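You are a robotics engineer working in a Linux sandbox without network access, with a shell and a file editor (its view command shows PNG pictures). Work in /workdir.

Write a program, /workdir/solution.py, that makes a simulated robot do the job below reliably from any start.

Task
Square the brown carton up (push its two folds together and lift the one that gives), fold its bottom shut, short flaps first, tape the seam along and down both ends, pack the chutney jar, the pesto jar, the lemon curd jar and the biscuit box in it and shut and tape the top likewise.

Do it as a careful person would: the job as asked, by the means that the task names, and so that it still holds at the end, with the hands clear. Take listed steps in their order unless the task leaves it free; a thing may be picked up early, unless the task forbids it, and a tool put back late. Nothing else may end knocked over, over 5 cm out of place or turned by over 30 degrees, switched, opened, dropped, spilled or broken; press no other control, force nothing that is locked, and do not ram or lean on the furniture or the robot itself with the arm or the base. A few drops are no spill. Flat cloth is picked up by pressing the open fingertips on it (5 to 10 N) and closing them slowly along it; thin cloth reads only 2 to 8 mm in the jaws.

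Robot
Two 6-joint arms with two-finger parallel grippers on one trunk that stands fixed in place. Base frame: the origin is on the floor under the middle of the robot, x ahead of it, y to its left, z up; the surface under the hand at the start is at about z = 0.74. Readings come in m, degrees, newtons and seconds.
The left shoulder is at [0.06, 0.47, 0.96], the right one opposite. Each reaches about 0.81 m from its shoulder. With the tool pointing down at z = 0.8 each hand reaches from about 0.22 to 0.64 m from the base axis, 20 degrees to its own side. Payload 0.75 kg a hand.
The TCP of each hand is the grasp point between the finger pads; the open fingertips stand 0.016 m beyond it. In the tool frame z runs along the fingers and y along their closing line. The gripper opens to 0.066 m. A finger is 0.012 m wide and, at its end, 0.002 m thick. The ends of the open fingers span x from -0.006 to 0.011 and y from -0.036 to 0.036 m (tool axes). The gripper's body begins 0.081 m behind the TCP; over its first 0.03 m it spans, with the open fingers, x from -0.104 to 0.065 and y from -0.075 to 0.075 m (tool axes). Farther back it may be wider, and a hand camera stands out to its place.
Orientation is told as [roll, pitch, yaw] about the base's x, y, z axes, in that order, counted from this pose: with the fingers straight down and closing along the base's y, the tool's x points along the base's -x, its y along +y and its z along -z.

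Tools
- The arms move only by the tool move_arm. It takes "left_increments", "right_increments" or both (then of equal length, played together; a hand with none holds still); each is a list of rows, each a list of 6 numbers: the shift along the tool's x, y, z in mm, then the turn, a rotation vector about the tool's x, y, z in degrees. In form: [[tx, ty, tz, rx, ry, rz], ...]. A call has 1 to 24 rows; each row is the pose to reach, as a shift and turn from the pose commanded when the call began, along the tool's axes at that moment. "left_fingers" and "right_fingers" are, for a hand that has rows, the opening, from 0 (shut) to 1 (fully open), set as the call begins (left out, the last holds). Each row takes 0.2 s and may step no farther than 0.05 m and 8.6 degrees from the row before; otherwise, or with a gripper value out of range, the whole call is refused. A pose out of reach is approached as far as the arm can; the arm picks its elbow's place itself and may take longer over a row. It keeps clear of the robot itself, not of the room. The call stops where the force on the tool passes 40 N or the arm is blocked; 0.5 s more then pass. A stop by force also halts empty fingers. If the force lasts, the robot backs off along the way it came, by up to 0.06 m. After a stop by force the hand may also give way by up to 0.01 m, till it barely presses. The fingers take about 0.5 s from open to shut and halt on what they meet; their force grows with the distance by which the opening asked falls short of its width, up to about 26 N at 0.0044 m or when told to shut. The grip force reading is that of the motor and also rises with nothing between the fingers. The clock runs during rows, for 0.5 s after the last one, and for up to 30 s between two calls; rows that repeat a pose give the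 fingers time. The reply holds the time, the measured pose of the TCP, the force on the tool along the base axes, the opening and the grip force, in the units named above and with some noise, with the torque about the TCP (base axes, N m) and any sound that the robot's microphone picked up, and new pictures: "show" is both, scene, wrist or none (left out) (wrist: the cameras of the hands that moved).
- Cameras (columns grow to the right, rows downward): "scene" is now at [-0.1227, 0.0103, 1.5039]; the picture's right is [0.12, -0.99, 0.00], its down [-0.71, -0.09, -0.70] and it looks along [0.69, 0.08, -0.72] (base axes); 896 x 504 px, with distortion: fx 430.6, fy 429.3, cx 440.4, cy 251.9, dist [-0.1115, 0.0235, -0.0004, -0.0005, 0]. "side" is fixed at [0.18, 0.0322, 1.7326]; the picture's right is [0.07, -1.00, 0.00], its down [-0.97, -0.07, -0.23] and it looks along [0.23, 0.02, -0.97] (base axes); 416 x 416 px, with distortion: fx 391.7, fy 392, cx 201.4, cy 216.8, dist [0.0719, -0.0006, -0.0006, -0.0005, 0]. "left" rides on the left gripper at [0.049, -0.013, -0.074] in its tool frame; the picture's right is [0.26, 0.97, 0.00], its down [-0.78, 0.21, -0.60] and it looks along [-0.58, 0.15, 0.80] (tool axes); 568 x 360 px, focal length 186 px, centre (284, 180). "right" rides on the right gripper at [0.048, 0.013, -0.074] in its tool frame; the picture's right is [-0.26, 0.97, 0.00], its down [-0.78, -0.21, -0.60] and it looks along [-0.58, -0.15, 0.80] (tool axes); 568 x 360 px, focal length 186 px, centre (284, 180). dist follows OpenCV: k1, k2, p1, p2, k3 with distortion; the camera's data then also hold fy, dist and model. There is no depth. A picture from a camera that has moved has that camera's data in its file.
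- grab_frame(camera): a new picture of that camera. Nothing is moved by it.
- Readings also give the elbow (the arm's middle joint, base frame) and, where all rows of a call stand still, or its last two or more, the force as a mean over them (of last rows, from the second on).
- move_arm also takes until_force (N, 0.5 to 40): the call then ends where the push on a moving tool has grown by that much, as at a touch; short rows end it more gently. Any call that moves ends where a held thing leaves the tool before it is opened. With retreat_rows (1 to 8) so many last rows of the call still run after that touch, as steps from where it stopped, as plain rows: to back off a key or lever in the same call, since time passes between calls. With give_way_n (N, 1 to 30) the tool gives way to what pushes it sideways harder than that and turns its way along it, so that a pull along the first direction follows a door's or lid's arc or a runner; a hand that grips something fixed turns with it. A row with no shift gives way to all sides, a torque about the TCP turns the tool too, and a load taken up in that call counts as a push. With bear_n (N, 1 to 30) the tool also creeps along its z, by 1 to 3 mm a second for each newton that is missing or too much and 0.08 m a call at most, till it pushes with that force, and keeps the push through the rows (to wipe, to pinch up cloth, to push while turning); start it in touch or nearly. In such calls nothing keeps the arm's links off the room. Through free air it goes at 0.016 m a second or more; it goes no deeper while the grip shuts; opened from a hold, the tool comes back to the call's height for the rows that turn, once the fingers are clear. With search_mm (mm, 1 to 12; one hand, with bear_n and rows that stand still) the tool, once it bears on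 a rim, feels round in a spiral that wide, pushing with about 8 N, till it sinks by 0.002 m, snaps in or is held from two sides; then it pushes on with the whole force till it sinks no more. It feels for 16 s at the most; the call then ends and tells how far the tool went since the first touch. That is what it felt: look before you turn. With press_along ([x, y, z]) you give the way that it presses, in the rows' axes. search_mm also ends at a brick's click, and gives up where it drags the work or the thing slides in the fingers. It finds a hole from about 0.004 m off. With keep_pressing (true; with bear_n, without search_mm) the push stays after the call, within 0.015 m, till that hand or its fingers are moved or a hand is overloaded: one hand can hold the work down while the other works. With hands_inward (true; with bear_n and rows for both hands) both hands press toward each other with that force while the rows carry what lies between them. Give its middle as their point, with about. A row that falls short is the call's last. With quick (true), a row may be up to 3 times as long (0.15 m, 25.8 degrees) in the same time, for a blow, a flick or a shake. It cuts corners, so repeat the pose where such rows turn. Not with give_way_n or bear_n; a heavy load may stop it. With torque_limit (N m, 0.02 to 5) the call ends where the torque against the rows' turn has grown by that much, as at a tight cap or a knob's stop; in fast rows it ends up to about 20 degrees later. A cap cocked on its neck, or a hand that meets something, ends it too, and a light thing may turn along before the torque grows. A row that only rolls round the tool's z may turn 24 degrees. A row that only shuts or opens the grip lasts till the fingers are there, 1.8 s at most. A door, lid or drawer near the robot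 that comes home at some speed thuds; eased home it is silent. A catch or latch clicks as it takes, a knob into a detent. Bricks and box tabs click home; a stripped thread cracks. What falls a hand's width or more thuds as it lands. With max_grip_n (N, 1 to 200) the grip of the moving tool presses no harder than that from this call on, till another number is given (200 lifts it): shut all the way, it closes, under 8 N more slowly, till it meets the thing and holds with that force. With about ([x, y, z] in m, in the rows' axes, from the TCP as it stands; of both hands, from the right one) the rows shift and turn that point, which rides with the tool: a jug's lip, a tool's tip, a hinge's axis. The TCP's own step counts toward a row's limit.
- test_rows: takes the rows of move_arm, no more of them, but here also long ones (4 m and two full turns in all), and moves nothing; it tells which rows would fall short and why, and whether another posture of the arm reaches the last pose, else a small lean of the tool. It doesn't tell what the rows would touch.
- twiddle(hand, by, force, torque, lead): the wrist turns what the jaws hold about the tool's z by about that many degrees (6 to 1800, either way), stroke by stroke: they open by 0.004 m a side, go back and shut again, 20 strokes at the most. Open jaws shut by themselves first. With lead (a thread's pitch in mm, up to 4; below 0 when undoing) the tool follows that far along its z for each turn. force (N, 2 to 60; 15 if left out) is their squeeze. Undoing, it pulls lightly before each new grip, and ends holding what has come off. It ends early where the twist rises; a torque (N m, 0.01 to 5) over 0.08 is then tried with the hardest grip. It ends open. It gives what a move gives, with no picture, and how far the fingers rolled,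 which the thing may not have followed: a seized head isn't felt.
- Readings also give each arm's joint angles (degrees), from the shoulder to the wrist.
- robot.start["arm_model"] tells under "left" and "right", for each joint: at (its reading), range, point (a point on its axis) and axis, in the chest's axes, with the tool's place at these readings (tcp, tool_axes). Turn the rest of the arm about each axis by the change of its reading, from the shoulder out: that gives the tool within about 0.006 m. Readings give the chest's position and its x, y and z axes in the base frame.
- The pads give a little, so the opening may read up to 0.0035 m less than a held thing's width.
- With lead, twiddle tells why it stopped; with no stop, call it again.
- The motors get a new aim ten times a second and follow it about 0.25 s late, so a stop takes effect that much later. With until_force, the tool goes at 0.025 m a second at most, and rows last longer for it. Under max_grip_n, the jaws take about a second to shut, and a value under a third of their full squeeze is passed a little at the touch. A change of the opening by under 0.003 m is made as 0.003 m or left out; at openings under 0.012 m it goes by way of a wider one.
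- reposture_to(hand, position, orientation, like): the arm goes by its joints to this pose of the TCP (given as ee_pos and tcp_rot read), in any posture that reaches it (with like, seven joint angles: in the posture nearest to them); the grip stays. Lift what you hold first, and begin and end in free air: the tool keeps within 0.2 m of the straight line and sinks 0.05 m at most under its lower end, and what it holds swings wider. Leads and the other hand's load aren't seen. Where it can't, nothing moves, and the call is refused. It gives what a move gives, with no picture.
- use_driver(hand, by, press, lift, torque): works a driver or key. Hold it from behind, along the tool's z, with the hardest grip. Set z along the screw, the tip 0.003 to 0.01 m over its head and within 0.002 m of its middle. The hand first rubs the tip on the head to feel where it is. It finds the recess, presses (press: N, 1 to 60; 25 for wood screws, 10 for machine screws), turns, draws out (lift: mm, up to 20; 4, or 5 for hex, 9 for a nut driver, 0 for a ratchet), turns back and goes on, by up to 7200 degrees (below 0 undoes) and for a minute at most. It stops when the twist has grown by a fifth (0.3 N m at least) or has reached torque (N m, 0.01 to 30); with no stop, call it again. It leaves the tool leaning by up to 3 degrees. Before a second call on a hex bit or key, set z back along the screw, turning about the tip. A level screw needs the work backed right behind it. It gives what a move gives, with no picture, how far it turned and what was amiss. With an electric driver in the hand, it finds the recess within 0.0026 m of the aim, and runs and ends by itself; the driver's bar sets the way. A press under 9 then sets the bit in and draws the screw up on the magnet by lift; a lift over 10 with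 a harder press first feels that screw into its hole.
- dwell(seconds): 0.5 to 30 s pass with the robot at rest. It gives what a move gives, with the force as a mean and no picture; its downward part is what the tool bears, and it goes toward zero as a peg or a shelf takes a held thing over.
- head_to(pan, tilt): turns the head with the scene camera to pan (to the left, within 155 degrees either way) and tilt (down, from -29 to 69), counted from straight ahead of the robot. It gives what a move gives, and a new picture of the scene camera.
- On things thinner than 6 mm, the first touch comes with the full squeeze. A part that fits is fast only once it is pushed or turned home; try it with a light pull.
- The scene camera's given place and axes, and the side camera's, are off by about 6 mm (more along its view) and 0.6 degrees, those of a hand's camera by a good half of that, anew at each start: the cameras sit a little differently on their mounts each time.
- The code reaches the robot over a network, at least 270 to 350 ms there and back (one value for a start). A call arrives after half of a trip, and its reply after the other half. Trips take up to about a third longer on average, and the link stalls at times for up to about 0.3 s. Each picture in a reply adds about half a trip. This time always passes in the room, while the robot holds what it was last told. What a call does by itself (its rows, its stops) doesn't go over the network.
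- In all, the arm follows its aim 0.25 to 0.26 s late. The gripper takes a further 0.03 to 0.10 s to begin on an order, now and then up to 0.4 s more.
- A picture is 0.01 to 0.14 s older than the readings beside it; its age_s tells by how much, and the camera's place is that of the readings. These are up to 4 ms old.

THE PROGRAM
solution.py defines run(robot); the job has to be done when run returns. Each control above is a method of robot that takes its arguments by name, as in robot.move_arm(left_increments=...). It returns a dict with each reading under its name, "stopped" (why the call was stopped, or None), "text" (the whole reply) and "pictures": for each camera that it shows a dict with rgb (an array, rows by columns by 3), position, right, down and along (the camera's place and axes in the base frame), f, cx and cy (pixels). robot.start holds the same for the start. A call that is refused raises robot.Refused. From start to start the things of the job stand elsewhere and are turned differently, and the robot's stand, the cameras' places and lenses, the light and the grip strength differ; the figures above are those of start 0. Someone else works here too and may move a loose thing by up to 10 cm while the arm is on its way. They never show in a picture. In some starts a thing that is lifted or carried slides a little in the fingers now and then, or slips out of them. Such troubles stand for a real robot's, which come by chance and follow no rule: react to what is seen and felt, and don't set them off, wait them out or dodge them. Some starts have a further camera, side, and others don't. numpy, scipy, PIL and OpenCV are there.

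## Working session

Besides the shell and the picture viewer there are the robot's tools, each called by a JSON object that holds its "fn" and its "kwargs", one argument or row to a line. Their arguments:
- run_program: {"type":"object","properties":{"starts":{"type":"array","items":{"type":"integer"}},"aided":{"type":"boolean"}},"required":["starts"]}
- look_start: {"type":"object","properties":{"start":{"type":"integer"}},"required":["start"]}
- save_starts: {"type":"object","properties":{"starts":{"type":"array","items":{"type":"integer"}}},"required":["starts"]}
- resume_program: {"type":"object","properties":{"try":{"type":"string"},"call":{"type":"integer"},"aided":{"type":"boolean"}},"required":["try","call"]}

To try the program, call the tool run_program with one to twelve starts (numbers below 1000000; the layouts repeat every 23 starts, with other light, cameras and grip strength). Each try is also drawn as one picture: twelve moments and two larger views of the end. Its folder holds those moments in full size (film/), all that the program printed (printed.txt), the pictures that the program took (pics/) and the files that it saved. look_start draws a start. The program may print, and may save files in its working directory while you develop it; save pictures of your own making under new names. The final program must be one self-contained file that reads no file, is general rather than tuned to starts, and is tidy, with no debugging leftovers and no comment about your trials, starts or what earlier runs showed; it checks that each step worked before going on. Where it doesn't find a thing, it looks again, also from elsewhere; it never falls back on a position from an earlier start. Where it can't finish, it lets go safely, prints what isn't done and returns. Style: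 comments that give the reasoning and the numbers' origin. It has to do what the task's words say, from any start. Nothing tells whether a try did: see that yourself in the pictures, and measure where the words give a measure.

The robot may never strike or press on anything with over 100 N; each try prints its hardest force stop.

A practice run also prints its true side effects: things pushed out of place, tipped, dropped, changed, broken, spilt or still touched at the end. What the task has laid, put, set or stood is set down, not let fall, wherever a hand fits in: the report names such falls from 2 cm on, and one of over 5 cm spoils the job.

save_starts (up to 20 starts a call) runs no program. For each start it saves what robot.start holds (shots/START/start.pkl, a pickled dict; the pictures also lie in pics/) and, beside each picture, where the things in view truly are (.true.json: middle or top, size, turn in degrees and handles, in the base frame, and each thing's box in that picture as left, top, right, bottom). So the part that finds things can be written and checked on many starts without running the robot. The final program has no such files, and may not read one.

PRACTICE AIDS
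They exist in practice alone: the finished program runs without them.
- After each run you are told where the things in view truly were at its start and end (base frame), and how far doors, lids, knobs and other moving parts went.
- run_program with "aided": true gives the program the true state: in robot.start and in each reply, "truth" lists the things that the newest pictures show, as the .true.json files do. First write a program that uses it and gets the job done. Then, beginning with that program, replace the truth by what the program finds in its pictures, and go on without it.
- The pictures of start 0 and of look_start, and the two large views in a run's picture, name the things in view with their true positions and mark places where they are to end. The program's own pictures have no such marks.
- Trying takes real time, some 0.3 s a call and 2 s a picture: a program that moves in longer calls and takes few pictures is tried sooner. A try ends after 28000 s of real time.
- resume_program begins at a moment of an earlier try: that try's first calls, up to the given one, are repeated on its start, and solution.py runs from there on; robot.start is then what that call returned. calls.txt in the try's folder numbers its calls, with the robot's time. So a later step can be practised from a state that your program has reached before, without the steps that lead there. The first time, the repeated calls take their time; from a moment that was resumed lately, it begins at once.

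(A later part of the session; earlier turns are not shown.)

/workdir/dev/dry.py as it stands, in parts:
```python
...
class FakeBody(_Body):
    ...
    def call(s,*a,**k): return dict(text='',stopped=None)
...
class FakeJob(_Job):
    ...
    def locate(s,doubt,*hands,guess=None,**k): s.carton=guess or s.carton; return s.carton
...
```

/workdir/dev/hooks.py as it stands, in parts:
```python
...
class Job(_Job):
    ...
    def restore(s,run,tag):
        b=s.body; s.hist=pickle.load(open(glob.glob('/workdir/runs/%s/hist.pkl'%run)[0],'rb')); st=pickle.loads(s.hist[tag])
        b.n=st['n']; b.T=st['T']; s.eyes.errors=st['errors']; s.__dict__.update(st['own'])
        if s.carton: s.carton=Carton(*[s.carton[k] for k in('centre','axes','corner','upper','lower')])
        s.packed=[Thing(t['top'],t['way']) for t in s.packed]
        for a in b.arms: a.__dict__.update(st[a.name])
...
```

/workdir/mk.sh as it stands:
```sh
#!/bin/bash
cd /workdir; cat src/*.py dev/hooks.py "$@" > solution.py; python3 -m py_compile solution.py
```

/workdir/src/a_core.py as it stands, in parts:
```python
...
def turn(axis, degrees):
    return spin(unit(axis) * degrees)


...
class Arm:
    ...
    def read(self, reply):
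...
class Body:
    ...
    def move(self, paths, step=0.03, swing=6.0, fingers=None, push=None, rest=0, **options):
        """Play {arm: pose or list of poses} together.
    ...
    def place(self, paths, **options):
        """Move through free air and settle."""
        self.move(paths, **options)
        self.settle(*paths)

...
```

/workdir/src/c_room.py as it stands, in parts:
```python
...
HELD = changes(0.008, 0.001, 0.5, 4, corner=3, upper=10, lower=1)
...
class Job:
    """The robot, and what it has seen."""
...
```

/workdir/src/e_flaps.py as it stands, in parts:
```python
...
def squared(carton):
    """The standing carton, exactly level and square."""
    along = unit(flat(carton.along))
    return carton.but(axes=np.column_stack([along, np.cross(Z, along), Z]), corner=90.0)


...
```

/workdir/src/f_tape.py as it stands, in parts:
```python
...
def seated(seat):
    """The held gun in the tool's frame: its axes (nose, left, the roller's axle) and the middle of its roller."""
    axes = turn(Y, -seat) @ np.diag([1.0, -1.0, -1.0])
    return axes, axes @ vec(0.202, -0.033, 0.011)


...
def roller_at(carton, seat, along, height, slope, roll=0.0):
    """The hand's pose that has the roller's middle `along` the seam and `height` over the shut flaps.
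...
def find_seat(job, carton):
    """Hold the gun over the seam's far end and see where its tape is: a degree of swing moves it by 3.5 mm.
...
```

```bash
cd /workdir && cat > dev/u1.py <<'EOF'
WATCH=('fwall',)
def fwall(job):
    body = job.body
    left, right = body.arms
    carton = squared(job.locate(HELD))
    a, s = carton.along, carton.side
    seat = find_seat(job, carton)
    right.nose = seated(seat)[1]
    def roll(*stages, push=None, step=0.005, **options):
        body.move({right: [roller_at(carton, seat, *stage) for stage in stages]}, step=step, swing=3,
                  push=None if push is None else {right: push}, **options)
    for along in (-0.145, -0.128):
        body.place({right: roller_at(carton, seat, along, -0.043, 105)})
    for al in (-.12,-.115,-.11,-.104): roll((al, -0.043, 105))
    roll((-0.104, -0.043, 105), push=a * 2.5, rest=2)
    roll((-0.104, -0.043, 105), push=a * 5, rest=2)
    for h in np.arange(-.036,.025,.007): roll((-0.104, h, 105))
def run(robot):
    global JOB; JOB=job=Job(robot); job.restore('103_start5','lay_tape'); fwall(job); job.body.call('head_to',pan=150,tilt=-25)
EOF
./mk.sh dev/x.py dev/u1.py
```

```text
(no output)
```

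{"fn": "resume_program", "kwargs": {
  "try": "103_start5",
  "call": 288,
  "aided": true
}}

```text
start 5: the program ran to its end; ended at 524 s after 44 calls; force stops 0; side effects: carton back bottom is still touched; carton front bottom is still touched; tape gun is still touched; picture: runs/104_start5/film.png
truly, at the start (base frame, m): brown carton middle [0.365, -0.046, 0.742], turned -101.0 degrees; chutney jar middle [0.648, 0.282, 0.778], turned 98.0 degrees; brown carton inside top [0.322, -0.037, 0.818], turned -101.0 degrees; pesto jar middle [0.571, 0.26, 0.778], turned 107.0 degrees; lemon curd jar middle [0.494, 0.237, 0.778], turned 116.0 degrees; biscuit box middle [0.418, 0.215, 0.774], turned 106.0 degrees; brown carton left bottom flap middle [0.287, -0.004, 0.748], turned to 0.0 degrees (shut 90.0, open 0.0); brown carton front bottom flap middle [0.278, -0.028, 0.742], turned to 0.0 degrees (shut 90.0, open 0.0); brown carton left wall middle [0.37, -0.021, 0.748], turned to 2.0 degrees (shut 90.0, open 0.0); brown carton back bottom flap middle [0.249, -0.175, 0.751], turned to 0.0 degrees (shut 90.0, open 0.0); brown carton back wall middle [0.336, -0.193, 0.751], turned to 178.0 degrees (shut 90.0, open 0.0); brown carton left top flap middle [0.454, -0.038, 0.748], turned to 0.0 degrees (shut 90.0, open 0.0); brown carton front top flap middle [0.452, -0.063, 0.742], turned to 0.0 degrees (shut 90.0, open 0.0); pantry tray middle [0.525, 0.246, 0.746], turned 106.0 degrees; brown carton back top flap middle [0.423, -0.21, 0.751], turned to 0.0 degrees (shut 90.0, open 0.0)
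truly, at the end (base frame, m): brown carton middle [0.386, -0.02, 0.866], turned 157.0 degrees; chutney jar middle [0.648, 0.282, 0.778], turned 98.0 degrees; brown carton inside top [0.357, -0.091, 0.911], turned 157.0 degrees; pesto jar middle [0.571, 0.26, 0.778], turned 107.0 degrees; lemon curd jar middle [0.494, 0.237, 0.778], turned 116.0 degrees; biscuit box middle [0.418, 0.215, 0.774], turned 106.0 degrees; brown carton back bottom flap middle [0.336, -0.124, 0.917], turned to 90.3 degrees (shut 90.0, open 0.0); red tape gun middle [0.521, -0.144, 1.063], turned 160.0 degrees; brown carton front bottom flap middle [0.372, -0.055, 0.917], turned to 90.3 degrees (shut 90.0, open 0.0); brown carton back wall middle [0.321, -0.159, 0.866], turned to 92.6 degrees (shut 90.0, open 0.0); brown carton left bottom flap middle [0.413, -0.112, 0.913], turned to 90.0 degrees (shut 90.0, open 0.0); brown carton left wall middle [0.448, -0.128, 0.866], turned to 87.4 degrees (shut 90.0, open 0.0); brown carton back top flap middle [0.322, -0.158, 0.778], turned to 1.2 degrees (shut 90.0, open 0.0); brown carton front top flap middle [0.386, -0.021, 0.778], turned to 1.9 degrees (shut 90.0, open 0.0); brown carton left top flap middle [0.448, -0.129, 0.782], turned to -1.2 degrees (shut 90.0, open 0.0); leaflet middle [0.745, -0.122, 0.873], turned -86.0 degrees
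truly, parts that move: brown carton left bottom flap turns from 90 (shut) to 0 (open) degrees: 0 at the start, -1.4 to 95.3 on the way, 90 at the end; brown carton front bottom flap turns from 90 (shut) to 0 (open) degrees: 0 at the start, -33.8 to 90.3 on the way, 90.3 at the end; brown carton left wall turns from 90 (shut) to 0 (open) degrees: 2 at the start, 2 to 135 on the way, 87.4 at the end; brown carton back bottom flap turns from 90 (shut) to 0 (open) degrees: 0 at the start, -14.6 to 90.3 on the way, 90.3 at the end; brown carton back wall turns from 90 (shut) to 0 (open) degrees: 178 at the start, 45 to 178 on the way, 92.6 at the end; brown carton left top flap turns from 90 (shut) to 0 (open) degrees: 0 at the start, -1.2 to 0 on the way, -1.2 at the end; brown carton front top flap turns from 90 (shut) to 0 (open) degrees: 0 at the start, -4.5 to 5.1 on the way, 1.9 at the end; brown carton back top flap turns from 90 (shut) to 0 (open) degrees: 0 at the start, -1.8 to 6.6 on the way, 1.2 at the end
```

```bash
cd /workdir && W=260 ./TR 104_start5 288 340; ./L 104 'heard|seat'
```

```text
290 find_seat:1693 r(528 -187 963) lag(-0 1 3) F(-14 -3 -11) g21.8
291 find_seat:1694 r(567 -123 962) lag(2 -2 2) F(-9 -3 -7) g21.8
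292 find_seat:1694 r(575 -127 963) lag(-4 2 1) F(-8 -1 -6) g21.8
294 fwall:2310 r(493 -147 870) lag(-0 1 4) F(-3 -1 -3) g21.8 T (354 -90 866) yaw 158 c87 u(90 90 90 90) | roller(-149 1 -43) read(-144 1 -47) goal(-145 -2 -43) phi 106 105 105 tool(-5 3 1) seat 49.2 -10.5
296 fwall:2310 r(493 -145 872) lag(0 -0 2) F(-7 -2 -8) g21.8 T (354 -90 866) yaw 158 c87 u(90 90 90 90) | roller(-148 -1 -41) read(-144 -1 -45) goal(-145 -2 -43) phi 106 105 105 tool(-5 3 0) seat 49.3 -10.2
298 fwall:2310 r(479 -139 870) lag(-1 1 4) F(16 7 -1) g21.8 T (354 -90 866) yaw 158 c87 u(90 90 90 90) | roller(-131 -2 -43) read(-128 -0 -46) goal(-128 -2 -43) phi 106 105 105 tool(-4 2 -2) seat 49.9 -10.0
300 fwall:2310 r(479 -139 871) lag(-0 0 3) F(6 1 -6) g21.8 T (354 -90 866) yaw 158 c87 u(90 90 90 90) | roller(-131 -3 -41) read(-128 -1 -46) goal(-128 -2 -43) phi 106 105 105 tool(-6 2 -1) seat 49.8 -9.9
302 fwall:2311 r(469 -135 872) lag(1 -1 2) F(17 8 -1) g21.8 T (354 -90 866) yaw 158 c87 u(90 90 90 90) | roller(-120 -2 -39) read(-118 -1 -45) goal(-120 -2 -43) phi 107 105 105 tool(-6 1 -1) seat 49.6 -9.5
304 fwall:2311 r(465 -133 872) lag(1 -0 2) F(16 6 -0) g21.8 T (354 -90 866) yaw 158 c87 u(90 90 90 90) | roller(-118 -1 -40) read(-113 -1 -44) goal(-115 -2 -43) phi 106 105 105 tool(-5 3 0) seat 49.3 -10.4
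306 fwall:2311 r(463 -134 872) lag(-1 2 2) F(16 5 -1) g21.8 T (354 -90 866) yaw 158 c87 u(90 90 90 90) | roller(-114 -1 -40) read(-111 0 -45) goal(-110 -2 -43) phi 106 105 105 tool(-6 2 -1) seat 49.7 -9.8
308 fwall:2311 r(462 -135 872) lag(-3 6 1) F(17 5 -1) g21.8 T (354 -90 866) yaw 158 c87 u(90 90 90 90) | roller(-116 2 -41) read(-111 2 -45) goal(-104 -2 -43) phi 105 104 105 tool(-5 4 -0) seat 49.4 -10.5
310 fwall:2312 r(460 -134 872) lag(-1 5 0) F(18 4 -1) g21.8 T (354 -90 866) yaw 158 c87 u(90 90 90 90) | roller(-115 1 -42) read(-109 2 -45) goal(-104 -2 -43) phi 104 104 105 tool(-4 5 -1) seat 49.7 -11.0
312 fwall:2313 r(454 -130 873) lag(4 -0 0) F(7 -0 -7) g22.3 T (354 -90 866) yaw 158 c87 u(90 90 90 90) | roller(-116 1 -45) read(-102 1 -44) goal(-104 -2 -43) phi 102 105 105 tool(-3 13 0) seat 49.4 -13.4
314 fwall:2314 r(455 -127 885) lag(4 -2 -6) F(-3 -4 -8) g22.4 T (354 -90 866) yaw 158 c87 u(90 90 90 90) | roller(-116 -3 -32) read(-101 -3 -31) goal(-104 -2 -36) phi 102 104 105 tool(-3 14 0) seat 49.6 -13.6
316 fwall:2314 r(455 -127 892) lag(3 -3 -5) F(-8 -7 -9) g22.4 T (354 -90 866) yaw 158 c87 u(90 90 90 90) | roller(-116 -4 -26) read(-101 -3 -25) goal(-104 -2 -29) phi 102 105 105 tool(-3 15 -1) seat 49.8 -13.8
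318 fwall:2314 r(455 -126 894) lag(3 -3 -0) F(-9 -6 -8) g22.4 T (354 -90 866) yaw 158 c87 u(90 90 90 90) | roller(-114 -4 -22) read(-101 -4 -22) goal(-104 -2 -22) phi 102 105 105 tool(-3 13 -0) seat 49.5 -13.4
320 fwall:2314 r(455 -126 901) lag(3 -3 -0) F(-9 -7 -10) g22.4 T (354 -90 866) yaw 158 c87 u(90 90 90 90) | roller(-116 -5 -16) read(-101 -3 -15) goal(-104 -2 -15) phi 102 105 105 tool(-3 14 -1) seat 49.8 -13.8
322 fwall:2314 r(455 -126 909) lag(3 -4 -1) F(-9 -6 -9) g22.4 T (354 -90 866) yaw 158 c87 u(90 90 90 90) | roller(-116 -5 -9) read(-101 -4 -8) goal(-104 -2 -8) phi 102 105 105 tool(-2 15 -1) seat 49.8 -13.9
324 fwall:2314 r(455 -125 917) lag(3 -4 -2) F(-5 -5 -7) g22.4 T (354 -90 866) yaw 158 c87 u(90 90 90 90) | roller(-114 -5 -0) read(-100 -5 0) goal(-104 -2 -1) phi 102 105 105 tool(-3 14 0) seat 49.5 -13.5
326 fwall:2314 r(450 -123 925) lag(5 -5 -1) F(-11 -6 -9) g22.4 T (354 -90 866) yaw 158 c87 u(90 90 90 90) | roller(-109 -7 8) read(-95 -5 8) goal(-104 -2 6) phi 103 106 105 tool(-4 14 -2) seat 50.0 -13.4
328 fwall:2314 r(438 -112 933) lag(13 -16 -0) F(-13 -6 -10) g21.8 T (354 -90 866) yaw 158 c87 u(90 90 90 90) | roller(-85 -9 19) read(-80 -10 16) goal(-104 -2 13) phi 107 107 105 tool(-4 4 1) seat 49.5 -10.6
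330 fwall:2314 r(438 -113 939) lag(13 -16 1) F(-13 -5 -11) g21.8 T (354 -90 866) yaw 158 c87 u(90 90 90 90) | roller(-84 -11 25) read(-80 -9 22) goal(-104 -2 20) phi 107 107 105 tool(-4 3 -2) seat 50.1 -10.3
---- 104_start5
#293 seat 49.9 dz -3 i 94 93 94 tool(-4 2 -2) seat 49.6 -10.0
11:39
```

```bash
cd /workdir && python3 - <<'EOF'
s=open('dev/u1.py').read()
i=s.index('    for along in'); j=s.index('def run')
s=s[:i]+'''    for along in (-0.145, -0.128):
        body.place({right: roller_at(carton, seat, along, -0.043, 103, -12)})
    roll((-0.110, -0.043, 103, -12), push=a * 3, rest=2)
    for sl in (105,107,109,111,113,115): roll((-0.110, -0.043, sl,-12))
    for h in np.arange(-.036,.025,.007): roll((-0.110, h, 115,-12))
'''+s[j:]
open('dev/u1.py','w').write(s)
EOF
./mk.sh dev/x.py dev/u1.py
```

```text
(no output)
```

{"fn": "resume_program", "kwargs": {
  "try": "103_start5",
  "call": 288,
  "aided": true
}}

```text
start 5: the program ran to its end; ended at 526 s after 46 calls; force stops 0; side effects: carton back bottom is still touched; carton front bottom is still touched; tape gun is still touched; picture: runs/105_start5/film.png
truly, at the start (base frame, m): brown carton middle [0.365, -0.046, 0.742], turned -101.0 degrees; chutney jar middle [0.648, 0.282, 0.778], turned 98.0 degrees; brown carton inside top [0.322, -0.037, 0.818], turned -101.0 degrees; pesto jar middle [0.571, 0.26, 0.778], turned 107.0 degrees; lemon curd jar middle [0.494, 0.237, 0.778], turned 116.0 degrees; biscuit box middle [0.418, 0.215, 0.774], turned 106.0 degrees; brown carton left bottom flap middle [0.287, -0.004, 0.748], turned to 0.0 degrees (shut 90.0, open 0.0); brown carton front bottom flap middle [0.278, -0.028, 0.742], turned to 0.0 degrees (shut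 90.0, open 0.0); brown carton left wall middle [0.37, -0.021, 0.748], turned to 2.0 degrees (shut 90.0, open 0.0); brown carton back bottom flap middle [0.249, -0.175, 0.751], turned to 0.0 degrees (shut 90.0, open 0.0); brown carton back wall middle [0.336, -0.193, 0.751], turned to 178.0 degrees (shut 90.0, open 0.0); brown carton left top flap middle [0.454, -0.038, 0.748], turned to 0.0 degrees (shut 90.0, open 0.0); brown carton front top flap middle [0.452, -0.063, 0.742], turned to 0.0 degrees (shut 90.0, open 0.0); pantry tray middle [0.525, 0.246, 0.746], turned 106.0 degrees; brown carton back top flap middle [0.423, -0.21, 0.751], turned to 0.0 degrees (shut 90.0, open 0.0)
truly, at the end (base frame, m): brown carton middle [0.386, -0.02, 0.866], turned 157.0 degrees; chutney jar middle [0.648, 0.282, 0.778], turned 98.0 degrees; brown carton inside top [0.357, -0.091, 0.911], turned 157.0 degrees; pesto jar middle [0.571, 0.26, 0.778], turned 107.0 degrees; lemon curd jar middle [0.494, 0.237, 0.778], turned 116.0 degrees; biscuit box middle [0.418, 0.215, 0.774], turned 106.0 degrees; brown carton right bottom flap middle [0.294, -0.066, 0.913], turned to 90.0 degrees (shut 90.0, open 0.0); brown carton right wall middle [0.26, -0.05, 0.866], turned to 87.4 degrees (shut 90.0, open 0.0); brown carton back bottom flap middle [0.336, -0.124, 0.917], turned to 90.3 degrees (shut 90.0, open 0.0); red tape gun middle [0.546, -0.187, 1.044], turned 136.0 degrees; brown carton front bottom flap middle [0.372, -0.055, 0.917], turned to 90.3 degrees (shut 90.0, open 0.0); brown carton back wall middle [0.321, -0.159, 0.866], turned to 92.6 degrees (shut 90.0, open 0.0); brown carton left bottom flap middle [0.413, -0.112, 0.913], turned to 90.0 degrees (shut 90.0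, open 0.0); brown carton right top flap middle [0.261, -0.051, 0.782], turned to 1.3 degrees (shut 90.0, open 0.0); brown carton left wall middle [0.448, -0.128, 0.866], turned to 87.4 degrees (shut 90.0, open 0.0); brown carton front top flap middle [0.386, -0.021, 0.778], turned to 1.9 degrees (shut 90.0, open 0.0)
truly, parts that move: brown carton left bottom flap turns from 90 (shut) to 0 (open) degrees: 0 at the start, 0 to 90 on the way, 90 at the end; brown carton front bottom flap turns from 90 (shut) to 0 (open) degrees: 0 at the start, 0 to 90.3 on the way, 90.3 at the end; brown carton left wall turns from 90 (shut) to 0 (open) degrees: 2 at the start, 2 to 87.4 on the way, 87.4 at the end; brown carton back bottom flap turns from 90 (shut) to 0 (open) degrees: 0 at the start, 0 to 90.3 on the way, 90.3 at the end; brown carton back wall turns from 90 (shut) to 0 (open) degrees: 178 at the start, 92.6 to 178 on the way, 92.6 at the end; brown carton left top flap turns from 90 (shut) to 0 (open) degrees: 0 at the start, 0 to 0 on the way, 0 at the end; brown carton front top flap turns from 90 (shut) to 0 (open) degrees: 0 at the start, 0 to 1.9 on the way, 1.9 at the end; brown carton back top flap turns from 90 (shut) to 0 (open) degrees: 0 at the start, 0 to 1.2 on the way, 1.2 at the end
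```

```bash
cd /workdir && SED='s/T \(.*u\(90 90 90 90\)//' W=260 ./TR 105_start5 294 340; ./L 105 'heard|seat'
```

```text
294 fwall:2310 r(494 -148 866) lag(-2 1 8) F(14 3 -3) g21.8  | roller(-149 2 -46) read(-145 2 -51) goal(-145 -2 -43) phi 104 104 103 tool(-5 3 -1) seat 49.9 -10.2
296 fwall:2310 r(495 -144 873) lag(-0 1 1) F(14 3 -4) g21.8  | roller(-150 -3 -41) read(-145 -2 -44) goal(-145 -2 -43) phi 104 103 103 tool(-4 5 -1) seat 49.8 -10.8
298 fwall:2310 r(478 -138 872) lag(0 0 2) F(12 3 -4) g21.8  | roller(-131 -2 -40) read(-127 -2 -45) goal(-128 -2 -43) phi 104 103 103 tool(-5 2 -1) seat 49.6 -10.1
300 fwall:2310 r(478 -138 876) lag(1 0 -2) F(-1 0 -8) g21.8  | roller(-131 -1 -36) read(-127 -1 -40) goal(-128 -2 -43) phi 104 103 103 tool(-5 3 -0) seat 49.8 -10.2
302 fwall:2311 r(462 -131 874) lag(-0 0 0) F(14 2 -4) g21.8  | roller(-116 0 -40) read(-110 -1 -43) goal(-110 -2 -43) phi 103 103 103 tool(-5 5 1) seat 49.4 -11.0
304 fwall:2312 r(461 -131 876) lag(2 -1 -3) F(-6 -3 -5) g21.8  | roller(-116 -2 -37) read(-109 -2 -40) goal(-110 -2 -43) phi 105 105 105 tool(-5 6 -1) seat 49.8 -10.9
306 fwall:2312 r(461 -131 875) lag(2 -1 -2) F(-7 -2 -6) g21.8  | roller(-116 -2 -39) read(-109 -1 -41) goal(-110 -2 -43) phi 107 107 107 tool(-5 6 -1) seat 49.9 -11.2
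308 fwall:2312 r(461 -132 875) lag(3 -1 -2) F(-8 -3 -6) g21.8  | roller(-115 -1 -39) read(-109 -1 -42) goal(-110 -2 -43) phi 109 109 109 tool(-5 5 -1) seat 49.9 -10.9
310 fwall:2312 r(461 -132 873) lag(3 -1 -1) F(-8 -3 -5) g21.8  | roller(-115 -1 -41) read(-109 -0 -43) goal(-110 -2 -43) phi 111 111 111 tool(-5 5 -1) seat 49.8 -11.0
312 fwall:2312 r(460 -132 873) lag(3 -1 -1) F(-8 -2 -6) g21.8  | roller(-116 -1 -42) read(-108 -1 -43) goal(-110 -2 -43) phi 113 113 114 tool(-5 7 -1) seat 49.7 -11.3
314 fwall:2312 r(461 -132 873) lag(2 -1 -0) F(-9 -3 -6) g21.8  | roller(-115 -1 -41) read(-109 -1 -44) goal(-110 -2 -43) phi 115 115 116 tool(-5 5 -1) seat 49.8 -11.0
316 fwall:2313 r(461 -131 881) lag(1 -2 -1) F(-4 -2 -8) g21.8  | roller(-116 -2 -33) read(-108 -2 -36) goal(-110 -2 -36) phi 115 116 116 tool(-6 6 -1) seat 49.8 -11.1
318 fwall:2313 r(461 -131 886) lag(1 -2 1) F(-1 -1 -8) g21.8  | roller(-116 -2 -28) read(-108 -2 -31) goal(-110 -2 -29) phi 115 116 116 tool(-6 6 -1) seat 49.9 -11.1
320 fwall:2313 r(460 -131 893) lag(1 -2 2) F(7 1 -6) g21.8  | roller(-116 -2 -21) read(-108 -1 -24) goal(-110 -2 -22) phi 115 116 116 tool(-6 6 -1) seat 49.9 -11.1
322 fwall:2313 r(461 -130 902) lag(1 -2 -1) F(1 -0 -8) g21.8  | roller(-116 -1 -13) read(-108 -2 -15) goal(-110 -2 -15) phi 115 116 116 tool(-6 6 1) seat 49.2 -11.3
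324 fwall:2313 r(460 -131 908) lag(1 -2 -0) F(2 0 -8) g21.8  | roller(-117 -2 -7) read(-108 -1 -9) goal(-110 -2 -8) phi 115 115 116 tool(-5 8 -1) seat 49.8 -11.7
326 fwall:2313 r(459 -130 915) lag(1 -2 2) F(2 -1 -7) g21.8  | roller(-114 -2 1) read(-106 -2 -2) goal(-110 -2 -1) phi 116 116 116 tool(-6 6 -0) seat 49.7 -11.1
328 fwall:2313 r(454 -126 925) lag(5 -6 -0) F(-5 -1 -7) g21.8  | roller(-108 -3 11) read(-100 -3 8) goal(-110 -2 6) phi 116 117 116 tool(-6 5 -0) seat 49.6 -11.0
330 fwall:2313 r(454 -127 931) lag(5 -5 -0) F(-10 -3 -8) g21.8  | roller(-109 -1 16) read(-101 -2 15) goal(-110 -2 13) phi 116 116 116 tool(-5 6 1) seat 49.2 -11.1
332 fwall:2313 r(454 -127 936) lag(4 -6 2) F(-12 -3 -8) g21.8  | roller(-108 -3 22) read(-101 -3 20) goal(-110 -2 20) phi 116 116 116 tool(-5 6 -0) seat 49.5 -11.0
---- 105_start5
#293 seat 49.9 dz -3 i 94 94 94 tool(-5 3 -3) seat 49.6 -10.2
11:43
```

```bash
cd /workdir && python3 - <<'EOF'
s=open('dev/u1.py').read()
i=s.index('    for along in'); j=s.index('def run')
s=s[:i]+'''    for along in (-0.145, -0.128):
        body.place({right: roller_at(carton, seat, along, -0.043, 118, -14)})
    for f in (3,4,5,6,7): roll((-0.110, -0.043, 118, -14), push=a * f, rest=1)
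    for h in np.arange(-.036,.025,.007): roll((-0.110, h, 118,-14),push=a*(7 if h<-.02 else 5))
'''+s[j:]
open('dev/u1.py','w').write(s)
EOF
./mk.sh dev/x.py dev/u1.py
```

```text
(no output)
```

{"fn": "resume_program", "kwargs": {
  "try": "103_start5",
  "call": 288,
  "aided": true
}}

```text
start 5: the program ran to its end; ended at 523 s after 42 calls; force stops 0; side effects: carton back bottom is still touched; carton front bottom is still touched; tape gun is still touched; picture: runs/106_start5/film.png
truly, at the start (base frame, m): brown carton middle [0.365, -0.046, 0.742], turned -101.0 degrees; chutney jar middle [0.648, 0.282, 0.778], turned 98.0 degrees; brown carton inside top [0.322, -0.037, 0.818], turned -101.0 degrees; pesto jar middle [0.571, 0.26, 0.778], turned 107.0 degrees; lemon curd jar middle [0.494, 0.237, 0.778], turned 116.0 degrees; biscuit box middle [0.418, 0.215, 0.774], turned 106.0 degrees; brown carton left bottom flap middle [0.287, -0.004, 0.748], turned to 0.0 degrees (shut 90.0, open 0.0); brown carton front bottom flap middle [0.278, -0.028, 0.742], turned to 0.0 degrees (shut 90.0, open 0.0); brown carton left wall middle [0.37, -0.021, 0.748], turned to 2.0 degrees (shut 90.0, open 0.0); brown carton back bottom flap middle [0.249, -0.175, 0.751], turned to 0.0 degrees (shut 90.0, open 0.0); brown carton back wall middle [0.336, -0.193, 0.751], turned to 178.0 degrees (shut 90.0, open 0.0); brown carton left top flap middle [0.454, -0.038, 0.748], turned to 0.0 degrees (shut 90.0, open 0.0); brown carton front top flap middle [0.452, -0.063, 0.742], turned to 0.0 degrees (shut 90.0, open 0.0); pantry tray middle [0.525, 0.246, 0.746], turned 106.0 degrees; brown carton back top flap middle [0.423, -0.21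, 0.751], turned to 0.0 degrees (shut 90.0, open 0.0)
truly, at the end (base frame, m): brown carton middle [0.386, -0.02, 0.866], turned 157.0 degrees; chutney jar middle [0.648, 0.282, 0.778], turned 98.0 degrees; brown carton inside top [0.357, -0.091, 0.911], turned 157.0 degrees; pesto jar middle [0.571, 0.26, 0.778], turned 107.0 degrees; lemon curd jar middle [0.494, 0.237, 0.778], turned 116.0 degrees; biscuit box middle [0.418, 0.215, 0.774], turned 106.0 degrees; brown carton right bottom flap middle [0.294, -0.066, 0.913], turned to 90.0 degrees (shut 90.0, open 0.0); brown carton right wall middle [0.26, -0.05, 0.866], turned to 87.4 degrees (shut 90.0, open 0.0); brown carton back bottom flap middle [0.336, -0.124, 0.917], turned to 90.3 degrees (shut 90.0, open 0.0); red tape gun middle [0.541, -0.182, 1.044], turned 140.0 degrees; brown carton front bottom flap middle [0.372, -0.055, 0.917], turned to 90.3 degrees (shut 90.0, open 0.0); brown carton back wall middle [0.321, -0.159, 0.866], turned to 92.6 degrees (shut 90.0, open 0.0); brown carton left bottom flap middle [0.413, -0.112, 0.913], turned to 90.0 degrees (shut 90.0, open 0.0); brown carton right top flap middle [0.261, -0.051, 0.782], turned to 1.3 degrees (shut 90.0, open 0.0); brown carton left wall middle [0.448, -0.128, 0.866], turned to 87.4 degrees (shut 90.0, open 0.0); brown carton front top flap middle [0.386, -0.021, 0.778], turned to 1.9 degrees (shut 90.0, open 0.0)
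truly, parts that move: brown carton left bottom flap turns from 90 (shut) to 0 (open) degrees: 0 at the start, 0 to 90 on the way, 90 at the end; brown carton front bottom flap turns from 90 (shut) to 0 (open) degrees: 0 at the start, 0 to 90.3 on the way, 90.3 at the end; brown carton left wall turns from 90 (shut) to 0 (open) degrees: 2 at the start, 2 to 87.4 on the way, 87.4 at the end; brown carton back bottom flap turns from 90 (shut) to 0 (open) degrees: 0 at the start, 0 to 90.3 on the way, 90.3 at the end; brown carton back wall turns from 90 (shut) to 0 (open) degrees: 178 at the start, 92.6 to 178 on the way, 92.6 at the end; brown carton left top flap turns from 90 (shut) to 0 (open) degrees: 0 at the start, 0 to 0 on the way, 0 at the end; brown carton front top flap turns from 90 (shut) to 0 (open) degrees: 0 at the start, 0 to 1.9 on the way, 1.9 at the end; brown carton back top flap turns from 90 (shut) to 0 (open) degrees: 0 at the start, 0 to 1.2 on the way, 1.2 at the end
```

```bash
cd /workdir && SED='s/T \(.*u\(90 90 90 90\)//' W=260 ./TR 106_start5 294 340; ./L 106 'heard|seat'
```

```text
294 fwall:2310 r(492 -150 867) lag(0 4 7) F(-8 -2 -4) g21.8  | roller(-149 3 -44) read(-145 5 -50) goal(-145 -1 -43) phi 120 119 119 tool(-6 1 -3) seat 50.0 -9.8
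296 fwall:2310 r(496 -146 874) lag(-1 2 -2) F(-8 -2 -6) g21.8  | roller(-152 -3 -38) read(-148 0 -42) goal(-145 -1 -43) phi 119 118 119 tool(-5 2 -4) seat 50.0 -10.1
298 fwall:2310 r(479 -138 871) lag(-0 -1 2) F(16 2 -4) g21.8  | roller(-131 -2 -42) read(-128 -1 -45) goal(-128 -1 -43) phi 120 119 119 tool(-4 1 -1) seat 49.5 -9.9
300 fwall:2310 r(477 -137 871) lag(0 -1 4) F(7 1 -7) g21.8  | roller(-131 -2 -42) read(-126 -1 -46) goal(-128 -1 -43) phi 120 119 119 tool(-5 3 -2) seat 49.5 -10.5
302 fwall:2311 r(461 -131 872) lag(0 -1 1) F(17 2 -5) g21.8  | roller(-115 -3 -42) read(-109 -1 -44) goal(-110 -1 -43) phi 119 119 119 tool(-4 4 -2) seat 49.6 -10.8
304 fwall:2311 r(461 -130 873) lag(1 -1 1) F(17 1 -5) g21.8  | roller(-117 -2 -42) read(-109 -1 -44) goal(-110 -1 -43) phi 118 119 119 tool(-5 6 -1) seat 49.3 -11.3
306 fwall:2311 r(460 -130 872) lag(2 -1 1) F(18 1 -4) g21.9  | roller(-116 -2 -43) read(-108 -1 -44) goal(-110 -1 -43) phi 118 119 119 tool(-5 7 -1) seat 49.3 -11.6
308 fwall:2311 r(458 -128 875) lag(3 -3 -0) F(12 0 -5) g22.1  | roller(-115 -3 -42) read(-105 -2 -42) goal(-110 -1 -43) phi 118 119 119 tool(-4 9 -1) seat 49.1 -12.4
310 fwall:2311 r(455 -126 873) lag(6 -5 2) F(12 -1 -6) g22.6  | roller(-116 -5 -48) read(-101 -3 -43) goal(-110 -1 -43) phi 116 119 119 tool(-3 16 -0) seat 49.0 -14.2
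312 fwall:2312 r(453 -124 881) lag(7 -8 1) F(7 -0 -8) g22.7  | roller(-117 -5 -42) read(-99 -5 -36) goal(-110 -1 -36) phi 115 119 119 tool(-3 18 1) seat 48.5 -14.9
314 fwall:2312 r(453 -123 890) lag(7 -9 -1) F(5 -0 -9) g22.7  | roller(-116 -6 -32) read(-99 -5 -27) goal(-110 -1 -29) phi 115 119 119 tool(-3 17 1) seat 48.5 -14.9
316 fwall:2312 r(453 -123 901) lag(7 -9 -6) F(1 -1 -8) g22.7  | roller(-116 -6 -21) read(-99 -5 -15) goal(-110 -1 -22) phi 115 119 119 tool(-3 18 1) seat 48.7 -14.9
318 fwall:2312 r(453 -124 906) lag(6 -9 -3) F(2 -0 -8) g22.7  | roller(-116 -6 -17) read(-99 -4 -11) goal(-110 -1 -15) phi 115 119 119 tool(-3 18 0) seat 48.8 -15.0
320 fwall:2312 r(453 -124 912) lag(6 -9 -3) F(1 0 -8) g22.7  | roller(-117 -5 -10) read(-99 -4 -4) goal(-110 -1 -8) phi 115 119 119 tool(-3 18 2) seat 48.3 -15.1
322 fwall:2312 r(452 -123 922) lag(7 -9 -4) F(1 -0 -6) g22.7  | roller(-115 -4 -1) read(-98 -5 5) goal(-110 -1 -1) phi 116 120 119 tool(-3 18 3) seat 48.0 -14.8
324 fwall:2312 r(450 -120 930) lag(8 -12 -6) F(-2 -2 -7) g22.4  | roller(-108 -1 10) read(-95 -6 14) goal(-110 -1 6) phi 117 120 119 tool(-4 13 6) seat 47.0 -13.4
326 fwall:2312 r(443 -117 936) lag(12 -16 -3) F(-4 -1 -7) g21.8  | roller(-94 -1 21) read(-88 -7 20) goal(-110 -1 13) phi 121 121 119 tool(-5 4 6) seat 47.0 -10.7
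328 fwall:2312 r(444 -117 942) lag(12 -16 -2) F(-11 -2 -7) g21.8  | roller(-95 -1 25) read(-88 -7 25) goal(-110 -1 20) phi 120 121 119 tool(-5 5 6) seat 47.0 -11.1
---- 106_start5
#293 seat 49.6 dz -2 i 94 94 94 tool(-4 4 -3) seat 49.5 -10.5
  [310] heard: rip
11:45
```

```bash
cd /workdir && cat > dev/u1.py <<'EOF'
WATCH=('fwall',)
def roller_at(carton, seat, along, height, slope, roll=0.0, yaw=0.0):
    a, s = carton.along, carton.side
    gun, roller = seated(seat)
    nose = -turn(s, -slope) @ a
    axes = turn(Z,yaw) @ turn(a, roll) @ np.column_stack([nose, np.cross(s, nose), s]) @ gun.T
    return carton.lid + a * along + Z * height - axes @ roller, axes
def fwall(job):
    body = job.body
    left, right = body.arms
    carton = squared(job.locate(HELD))
    a, s = carton.along, carton.side
    seat = find_seat(job, carton)
    right.nose = seated(seat)[1]
    def roll(*stages, push=None, step=0.005, **options):
        body.move({right: [roller_at(carton, seat, *stage) for stage in stages]}, step=step, swing=3,
                  push=None if push is None else {right: push}, **options)
    for along in (-0.145, -0.132):
        body.place({right: roller_at(carton, seat, along, -0.043, 118, -5,-14)})
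    for f in (3,5,7,9): roll((-0.114, -0.043, 118, -5,-14), push=a * f, rest=1)
    for h in np.arange(-.036,-.005,.007): roll((-0.114, h, 118,-5,-14))
    roll((-.135,-.01,118,-5,-14),push=0*Z)
    body.place({right: roller_at(carton, seat, -.128, -0.006, 110,-8)})
    for f in (3,5): roll((-0.108, -0.006, 110,-8), push=a * f, rest=1)
    for h in np.arange(-.012,-.045,-.007): roll((-0.108, h, 110,-8))
def run(robot):
    global JOB; JOB=job=Job(robot); job.restore('103_start5','lay_tape'); fwall(job); job.body.call('head_to',pan=150,tilt=-25)
EOF
./mk.sh dev/x.py dev/u1.py
```

```text
(no output)
```

{"fn": "resume_program", "kwargs": {
  "try": "103_start5",
  "call": 288,
  "aided": true
}}

```text
start 5: the program ran to its end; ended at 533 s after 52 calls; force stops 0; side effects: carton back bottom is still touched; carton front bottom is still touched; tape gun is still touched; picture: runs/107_start5/film.png
truly, at the start (base frame, m): brown carton middle [0.365, -0.046, 0.742], turned -101.0 degrees; chutney jar middle [0.648, 0.282, 0.778], turned 98.0 degrees; brown carton inside top [0.322, -0.037, 0.818], turned -101.0 degrees; pesto jar middle [0.571, 0.26, 0.778], turned 107.0 degrees; lemon curd jar middle [0.494, 0.237, 0.778], turned 116.0 degrees; biscuit box middle [0.418, 0.215, 0.774], turned 106.0 degrees; brown carton left bottom flap middle [0.287, -0.004, 0.748], turned to 0.0 degrees (shut 90.0, open 0.0); brown carton front bottom flap middle [0.278, -0.028, 0.742], turned to 0.0 degrees (shut 90.0, open 0.0); brown carton left wall middle [0.37, -0.021, 0.748], turned to 2.0 degrees (shut 90.0, open 0.0); brown carton back bottom flap middle [0.249, -0.175, 0.751], turned to 0.0 degrees (shut 90.0, open 0.0); brown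 carton back wall middle [0.336, -0.193, 0.751], turned to 178.0 degrees (shut 90.0, open 0.0); brown carton left top flap middle [0.454, -0.038, 0.748], turned to 0.0 degrees (shut 90.0, open 0.0); brown carton front top flap middle [0.452, -0.063, 0.742], turned to 0.0 degrees (shut 90.0, open 0.0); pantry tray middle [0.525, 0.246, 0.746], turned 106.0 degrees; brown carton back top flap middle [0.423, -0.21, 0.751], turned to 0.0 degrees (shut 90.0, open 0.0)
truly, at the end (base frame, m): brown carton middle [0.386, -0.02, 0.866], turned 157.0 degrees; chutney jar middle [0.648, 0.282, 0.778], turned 98.0 degrees; brown carton inside top [0.357, -0.091, 0.911], turned 157.0 degrees; pesto jar middle [0.571, 0.26, 0.778], turned 107.0 degrees; lemon curd jar middle [0.494, 0.237, 0.778], turned 116.0 degrees; biscuit box middle [0.418, 0.215, 0.774], turned 106.0 degrees; brown carton right bottom flap middle [0.294, -0.066, 0.913], turned to 90.0 degrees (shut 90.0, open 0.0); brown carton right wall middle [0.26, -0.05, 0.866], turned to 87.4 degrees (shut 90.0, open 0.0); brown carton back bottom flap middle [0.336, -0.124, 0.917], turned to 90.3 degrees (shut 90.0, open 0.0); red tape gun middle [0.54, -0.183, 0.991], turned 137.0 degrees; brown carton front bottom flap middle [0.371, -0.055, 0.917], turned to 90.3 degrees (shut 90.0, open 0.0); brown carton back wall middle [0.321, -0.159, 0.866], turned to 92.6 degrees (shut 90.0, open 0.0); brown carton left bottom flap middle [0.413, -0.112, 0.913], turned to 90.0 degrees (shut 90.0, open 0.0); brown carton right top flap middle [0.26, -0.051, 0.782], turned to 1.3 degrees (shut 90.0, open 0.0); brown carton left wall middle [0.448, -0.129, 0.866], turned to 87.4 degrees (shut 90.0, open 0.0); brown carton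 front top flap middle [0.386, -0.021, 0.778], turned to 1.8 degrees (shut 90.0, open 0.0)
truly, parts that move: brown carton left bottom flap turns from 90 (shut) to 0 (open) degrees: 0 at the start, 0 to 90 on the way, 90 at the end; brown carton front bottom flap turns from 90 (shut) to 0 (open) degrees: 0 at the start, 0 to 90.3 on the way, 90.3 at the end; brown carton left wall turns from 90 (shut) to 0 (open) degrees: 2 at the start, 2 to 87.4 on the way, 87.4 at the end; brown carton back bottom flap turns from 90 (shut) to 0 (open) degrees: 0 at the start, 0 to 90.3 on the way, 90.3 at the end; brown carton back wall turns from 90 (shut) to 0 (open) degrees: 178 at the start, 92.6 to 178 on the way, 92.6 at the end; brown carton left top flap turns from 90 (shut) to 0 (open) degrees: 0 at the start, 0 to 0 on the way, 0 at the end; brown carton front top flap turns from 90 (shut) to 0 (open) degrees: 0 at the start, 0 to 1.8 on the way, 1.8 at the end; brown carton back top flap turns from 90 (shut) to 0 (open) degrees: 0 at the start, 0 to 1.3 on the way, 1.3 at the end
```

```bash
cd /workdir && SED='s/T \(.*u\(90 90 90 90\)//; s/ r\([-0-9 ]*\) lag\([-0-9 ]*\)//' W=260 ./TR 107_start5 294 360; ./L 107 'heard|seat'
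```

```text
294 fwall:2316 F(0 -1 -1) g21.8  | roller(-150 4 -42) read(-147 3 -46) goal(-145 -2 -43) phi 118 116 116 tool(-5 1 0) seat 49.1 -9.8
296 fwall:2316 F(-3 -2 -4) g21.8  | roller(-149 -1 -40) read(-144 -1 -44) goal(-145 -2 -43) phi 118 117 116 tool(-5 2 -2) seat 49.3 -10.1
298 fwall:2316 F(15 2 -3) g21.8  | roller(-134 -1 -43) read(-129 -1 -47) goal(-132 -2 -43) phi 118 117 116 tool(-5 3 -1) seat 49.5 -10.2
300 fwall:2316 F(2 1 -8) g21.8  | roller(-139 -4 -37) read(-133 -4 -42) goal(-132 -2 -43) phi 117 116 116 tool(-7 3 -1) seat 49.6 -10.4
302 fwall:2317 F(14 2 -5) g21.8  | roller(-118 -4 -41) read(-112 -2 -45) goal(-114 -2 -43) phi 117 116 116 tool(-6 4 -3) seat 50.1 -10.6
304 fwall:2317 F(11 1 -6) g21.9  | roller(-117 -3 -42) read(-110 -3 -44) goal(-114 -2 -43) phi 117 116 116 tool(-5 5 -2) seat 49.8 -10.9
306 fwall:2317 F(12 1 -5) g22.4  | roller(-117 -1 -45) read(-104 -4 -44) goal(-114 -2 -43) phi 115 117 116 tool(-4 12 -0) seat 49.3 -13.1
308 fwall:2317 F(8 -1 -7) g22.9  | roller(-118 -2 -52) read(-98 -5 -44) goal(-114 -2 -43) phi 112 117 116 tool(-3 21 -1) seat 49.5 -15.9
310 fwall:2318 F(9 -1 -7) g23.1  | roller(-117 -3 -45) read(-95 -5 -35) goal(-114 -2 -36) phi 112 117 116 tool(-2 24 -2) seat 49.9 -16.5
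312 fwall:2318 F(7 -0 -8) g23.1  | roller(-115 -4 -37) read(-95 -6 -30) goal(-114 -2 -29) phi 113 117 116 tool(-3 21 -2) seat 49.6 -15.8
314 fwall:2318 F(4 -1 -9) g23.1  | roller(-117 -6 -29) read(-95 -7 -20) goal(-114 -2 -22) phi 112 117 116 tool(-2 23 -2) seat 49.9 -16.5
316 fwall:2318 F(3 -1 -8) g23.1  | roller(-117 -5 -20) read(-95 -7 -11) goal(-114 -2 -15) phi 112 117 116 tool(-2 24 -2) seat 49.8 -16.5
318 fwall:2318 F(3 -1 -8) g23.1  | roller(-117 -5 -13) read(-95 -7 -4) goal(-114 -2 -8) phi 112 117 116 tool(-3 23 -2) seat 49.8 -16.3
320 fwall:2319 F(-12 -2 -7) g21.9  | roller(-142 1 -9) read(-135 -0 -9) goal(-135 -2 -10) phi 116 116 116 tool(-3 6 -1) seat 49.5 -11.1
322 fwall:2320 F(-13 -3 -9) g21.8  | roller(-132 -3 -6) read(-126 -4 -6) goal(-128 -2 -6) phi 110 110 110 tool(-3 6 0) seat 49.5 -11.2
324 fwall:2320 F(13 4 -2) g21.8  | roller(-133 2 -9) read(-127 0 -9) goal(-128 -2 -6) phi 110 110 110 tool(-2 5 2) seat 49.3 -10.8
326 fwall:2321 F(13 1 -4) g21.8  | roller(-115 -0 -11) read(-109 -0 -12) goal(-108 -2 -6) phi 110 110 110 tool(-3 5 -0) seat 49.8 -10.9
328 fwall:2321 F(16 3 -2) g21.9  | roller(-115 1 -11) read(-108 -0 -12) goal(-108 -2 -6) phi 110 110 110 tool(-3 6 1) seat 49.1 -11.3
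330 fwall:2322 F(13 2 -4) g22.0  | roller(-115 1 -17) read(-106 0 -17) goal(-108 -2 -12) phi 109 111 110 tool(-3 9 0) seat 49.6 -12.2
332 fwall:2322 F(15 1 -1) g22.1  | roller(-115 0 -22) read(-105 0 -21) goal(-108 -2 -19) phi 109 111 110 tool(-2 9 0) seat 49.4 -12.2
334 fwall:2322 F(17 2 -2) g22.1  | roller(-117 2 -32) read(-105 1 -30) goal(-108 -2 -26) phi 108 111 110 tool(-2 12 1) seat 49.2 -13.0
336 fwall:2322 F(16 1 -2) g22.1  | roller(-116 -0 -37) read(-104 0 -35) goal(-108 -2 -33) phi 109 111 110 tool(-2 11 -0) seat 49.6 -12.8
338 fwall:2322 F(15 1 -1) g22.2  | roller(-116 2 -46) read(-104 1 -43) goal(-108 -2 -40) phi 108 110 110 tool(-2 12 1) seat 49.2 -13.0
---- 107_start5
#293 seat 49.9 dz -3 i 94 93 94 tool(-4 3 -5) seat 50.3 -10.3
  [306] heard: rip
11:50
```

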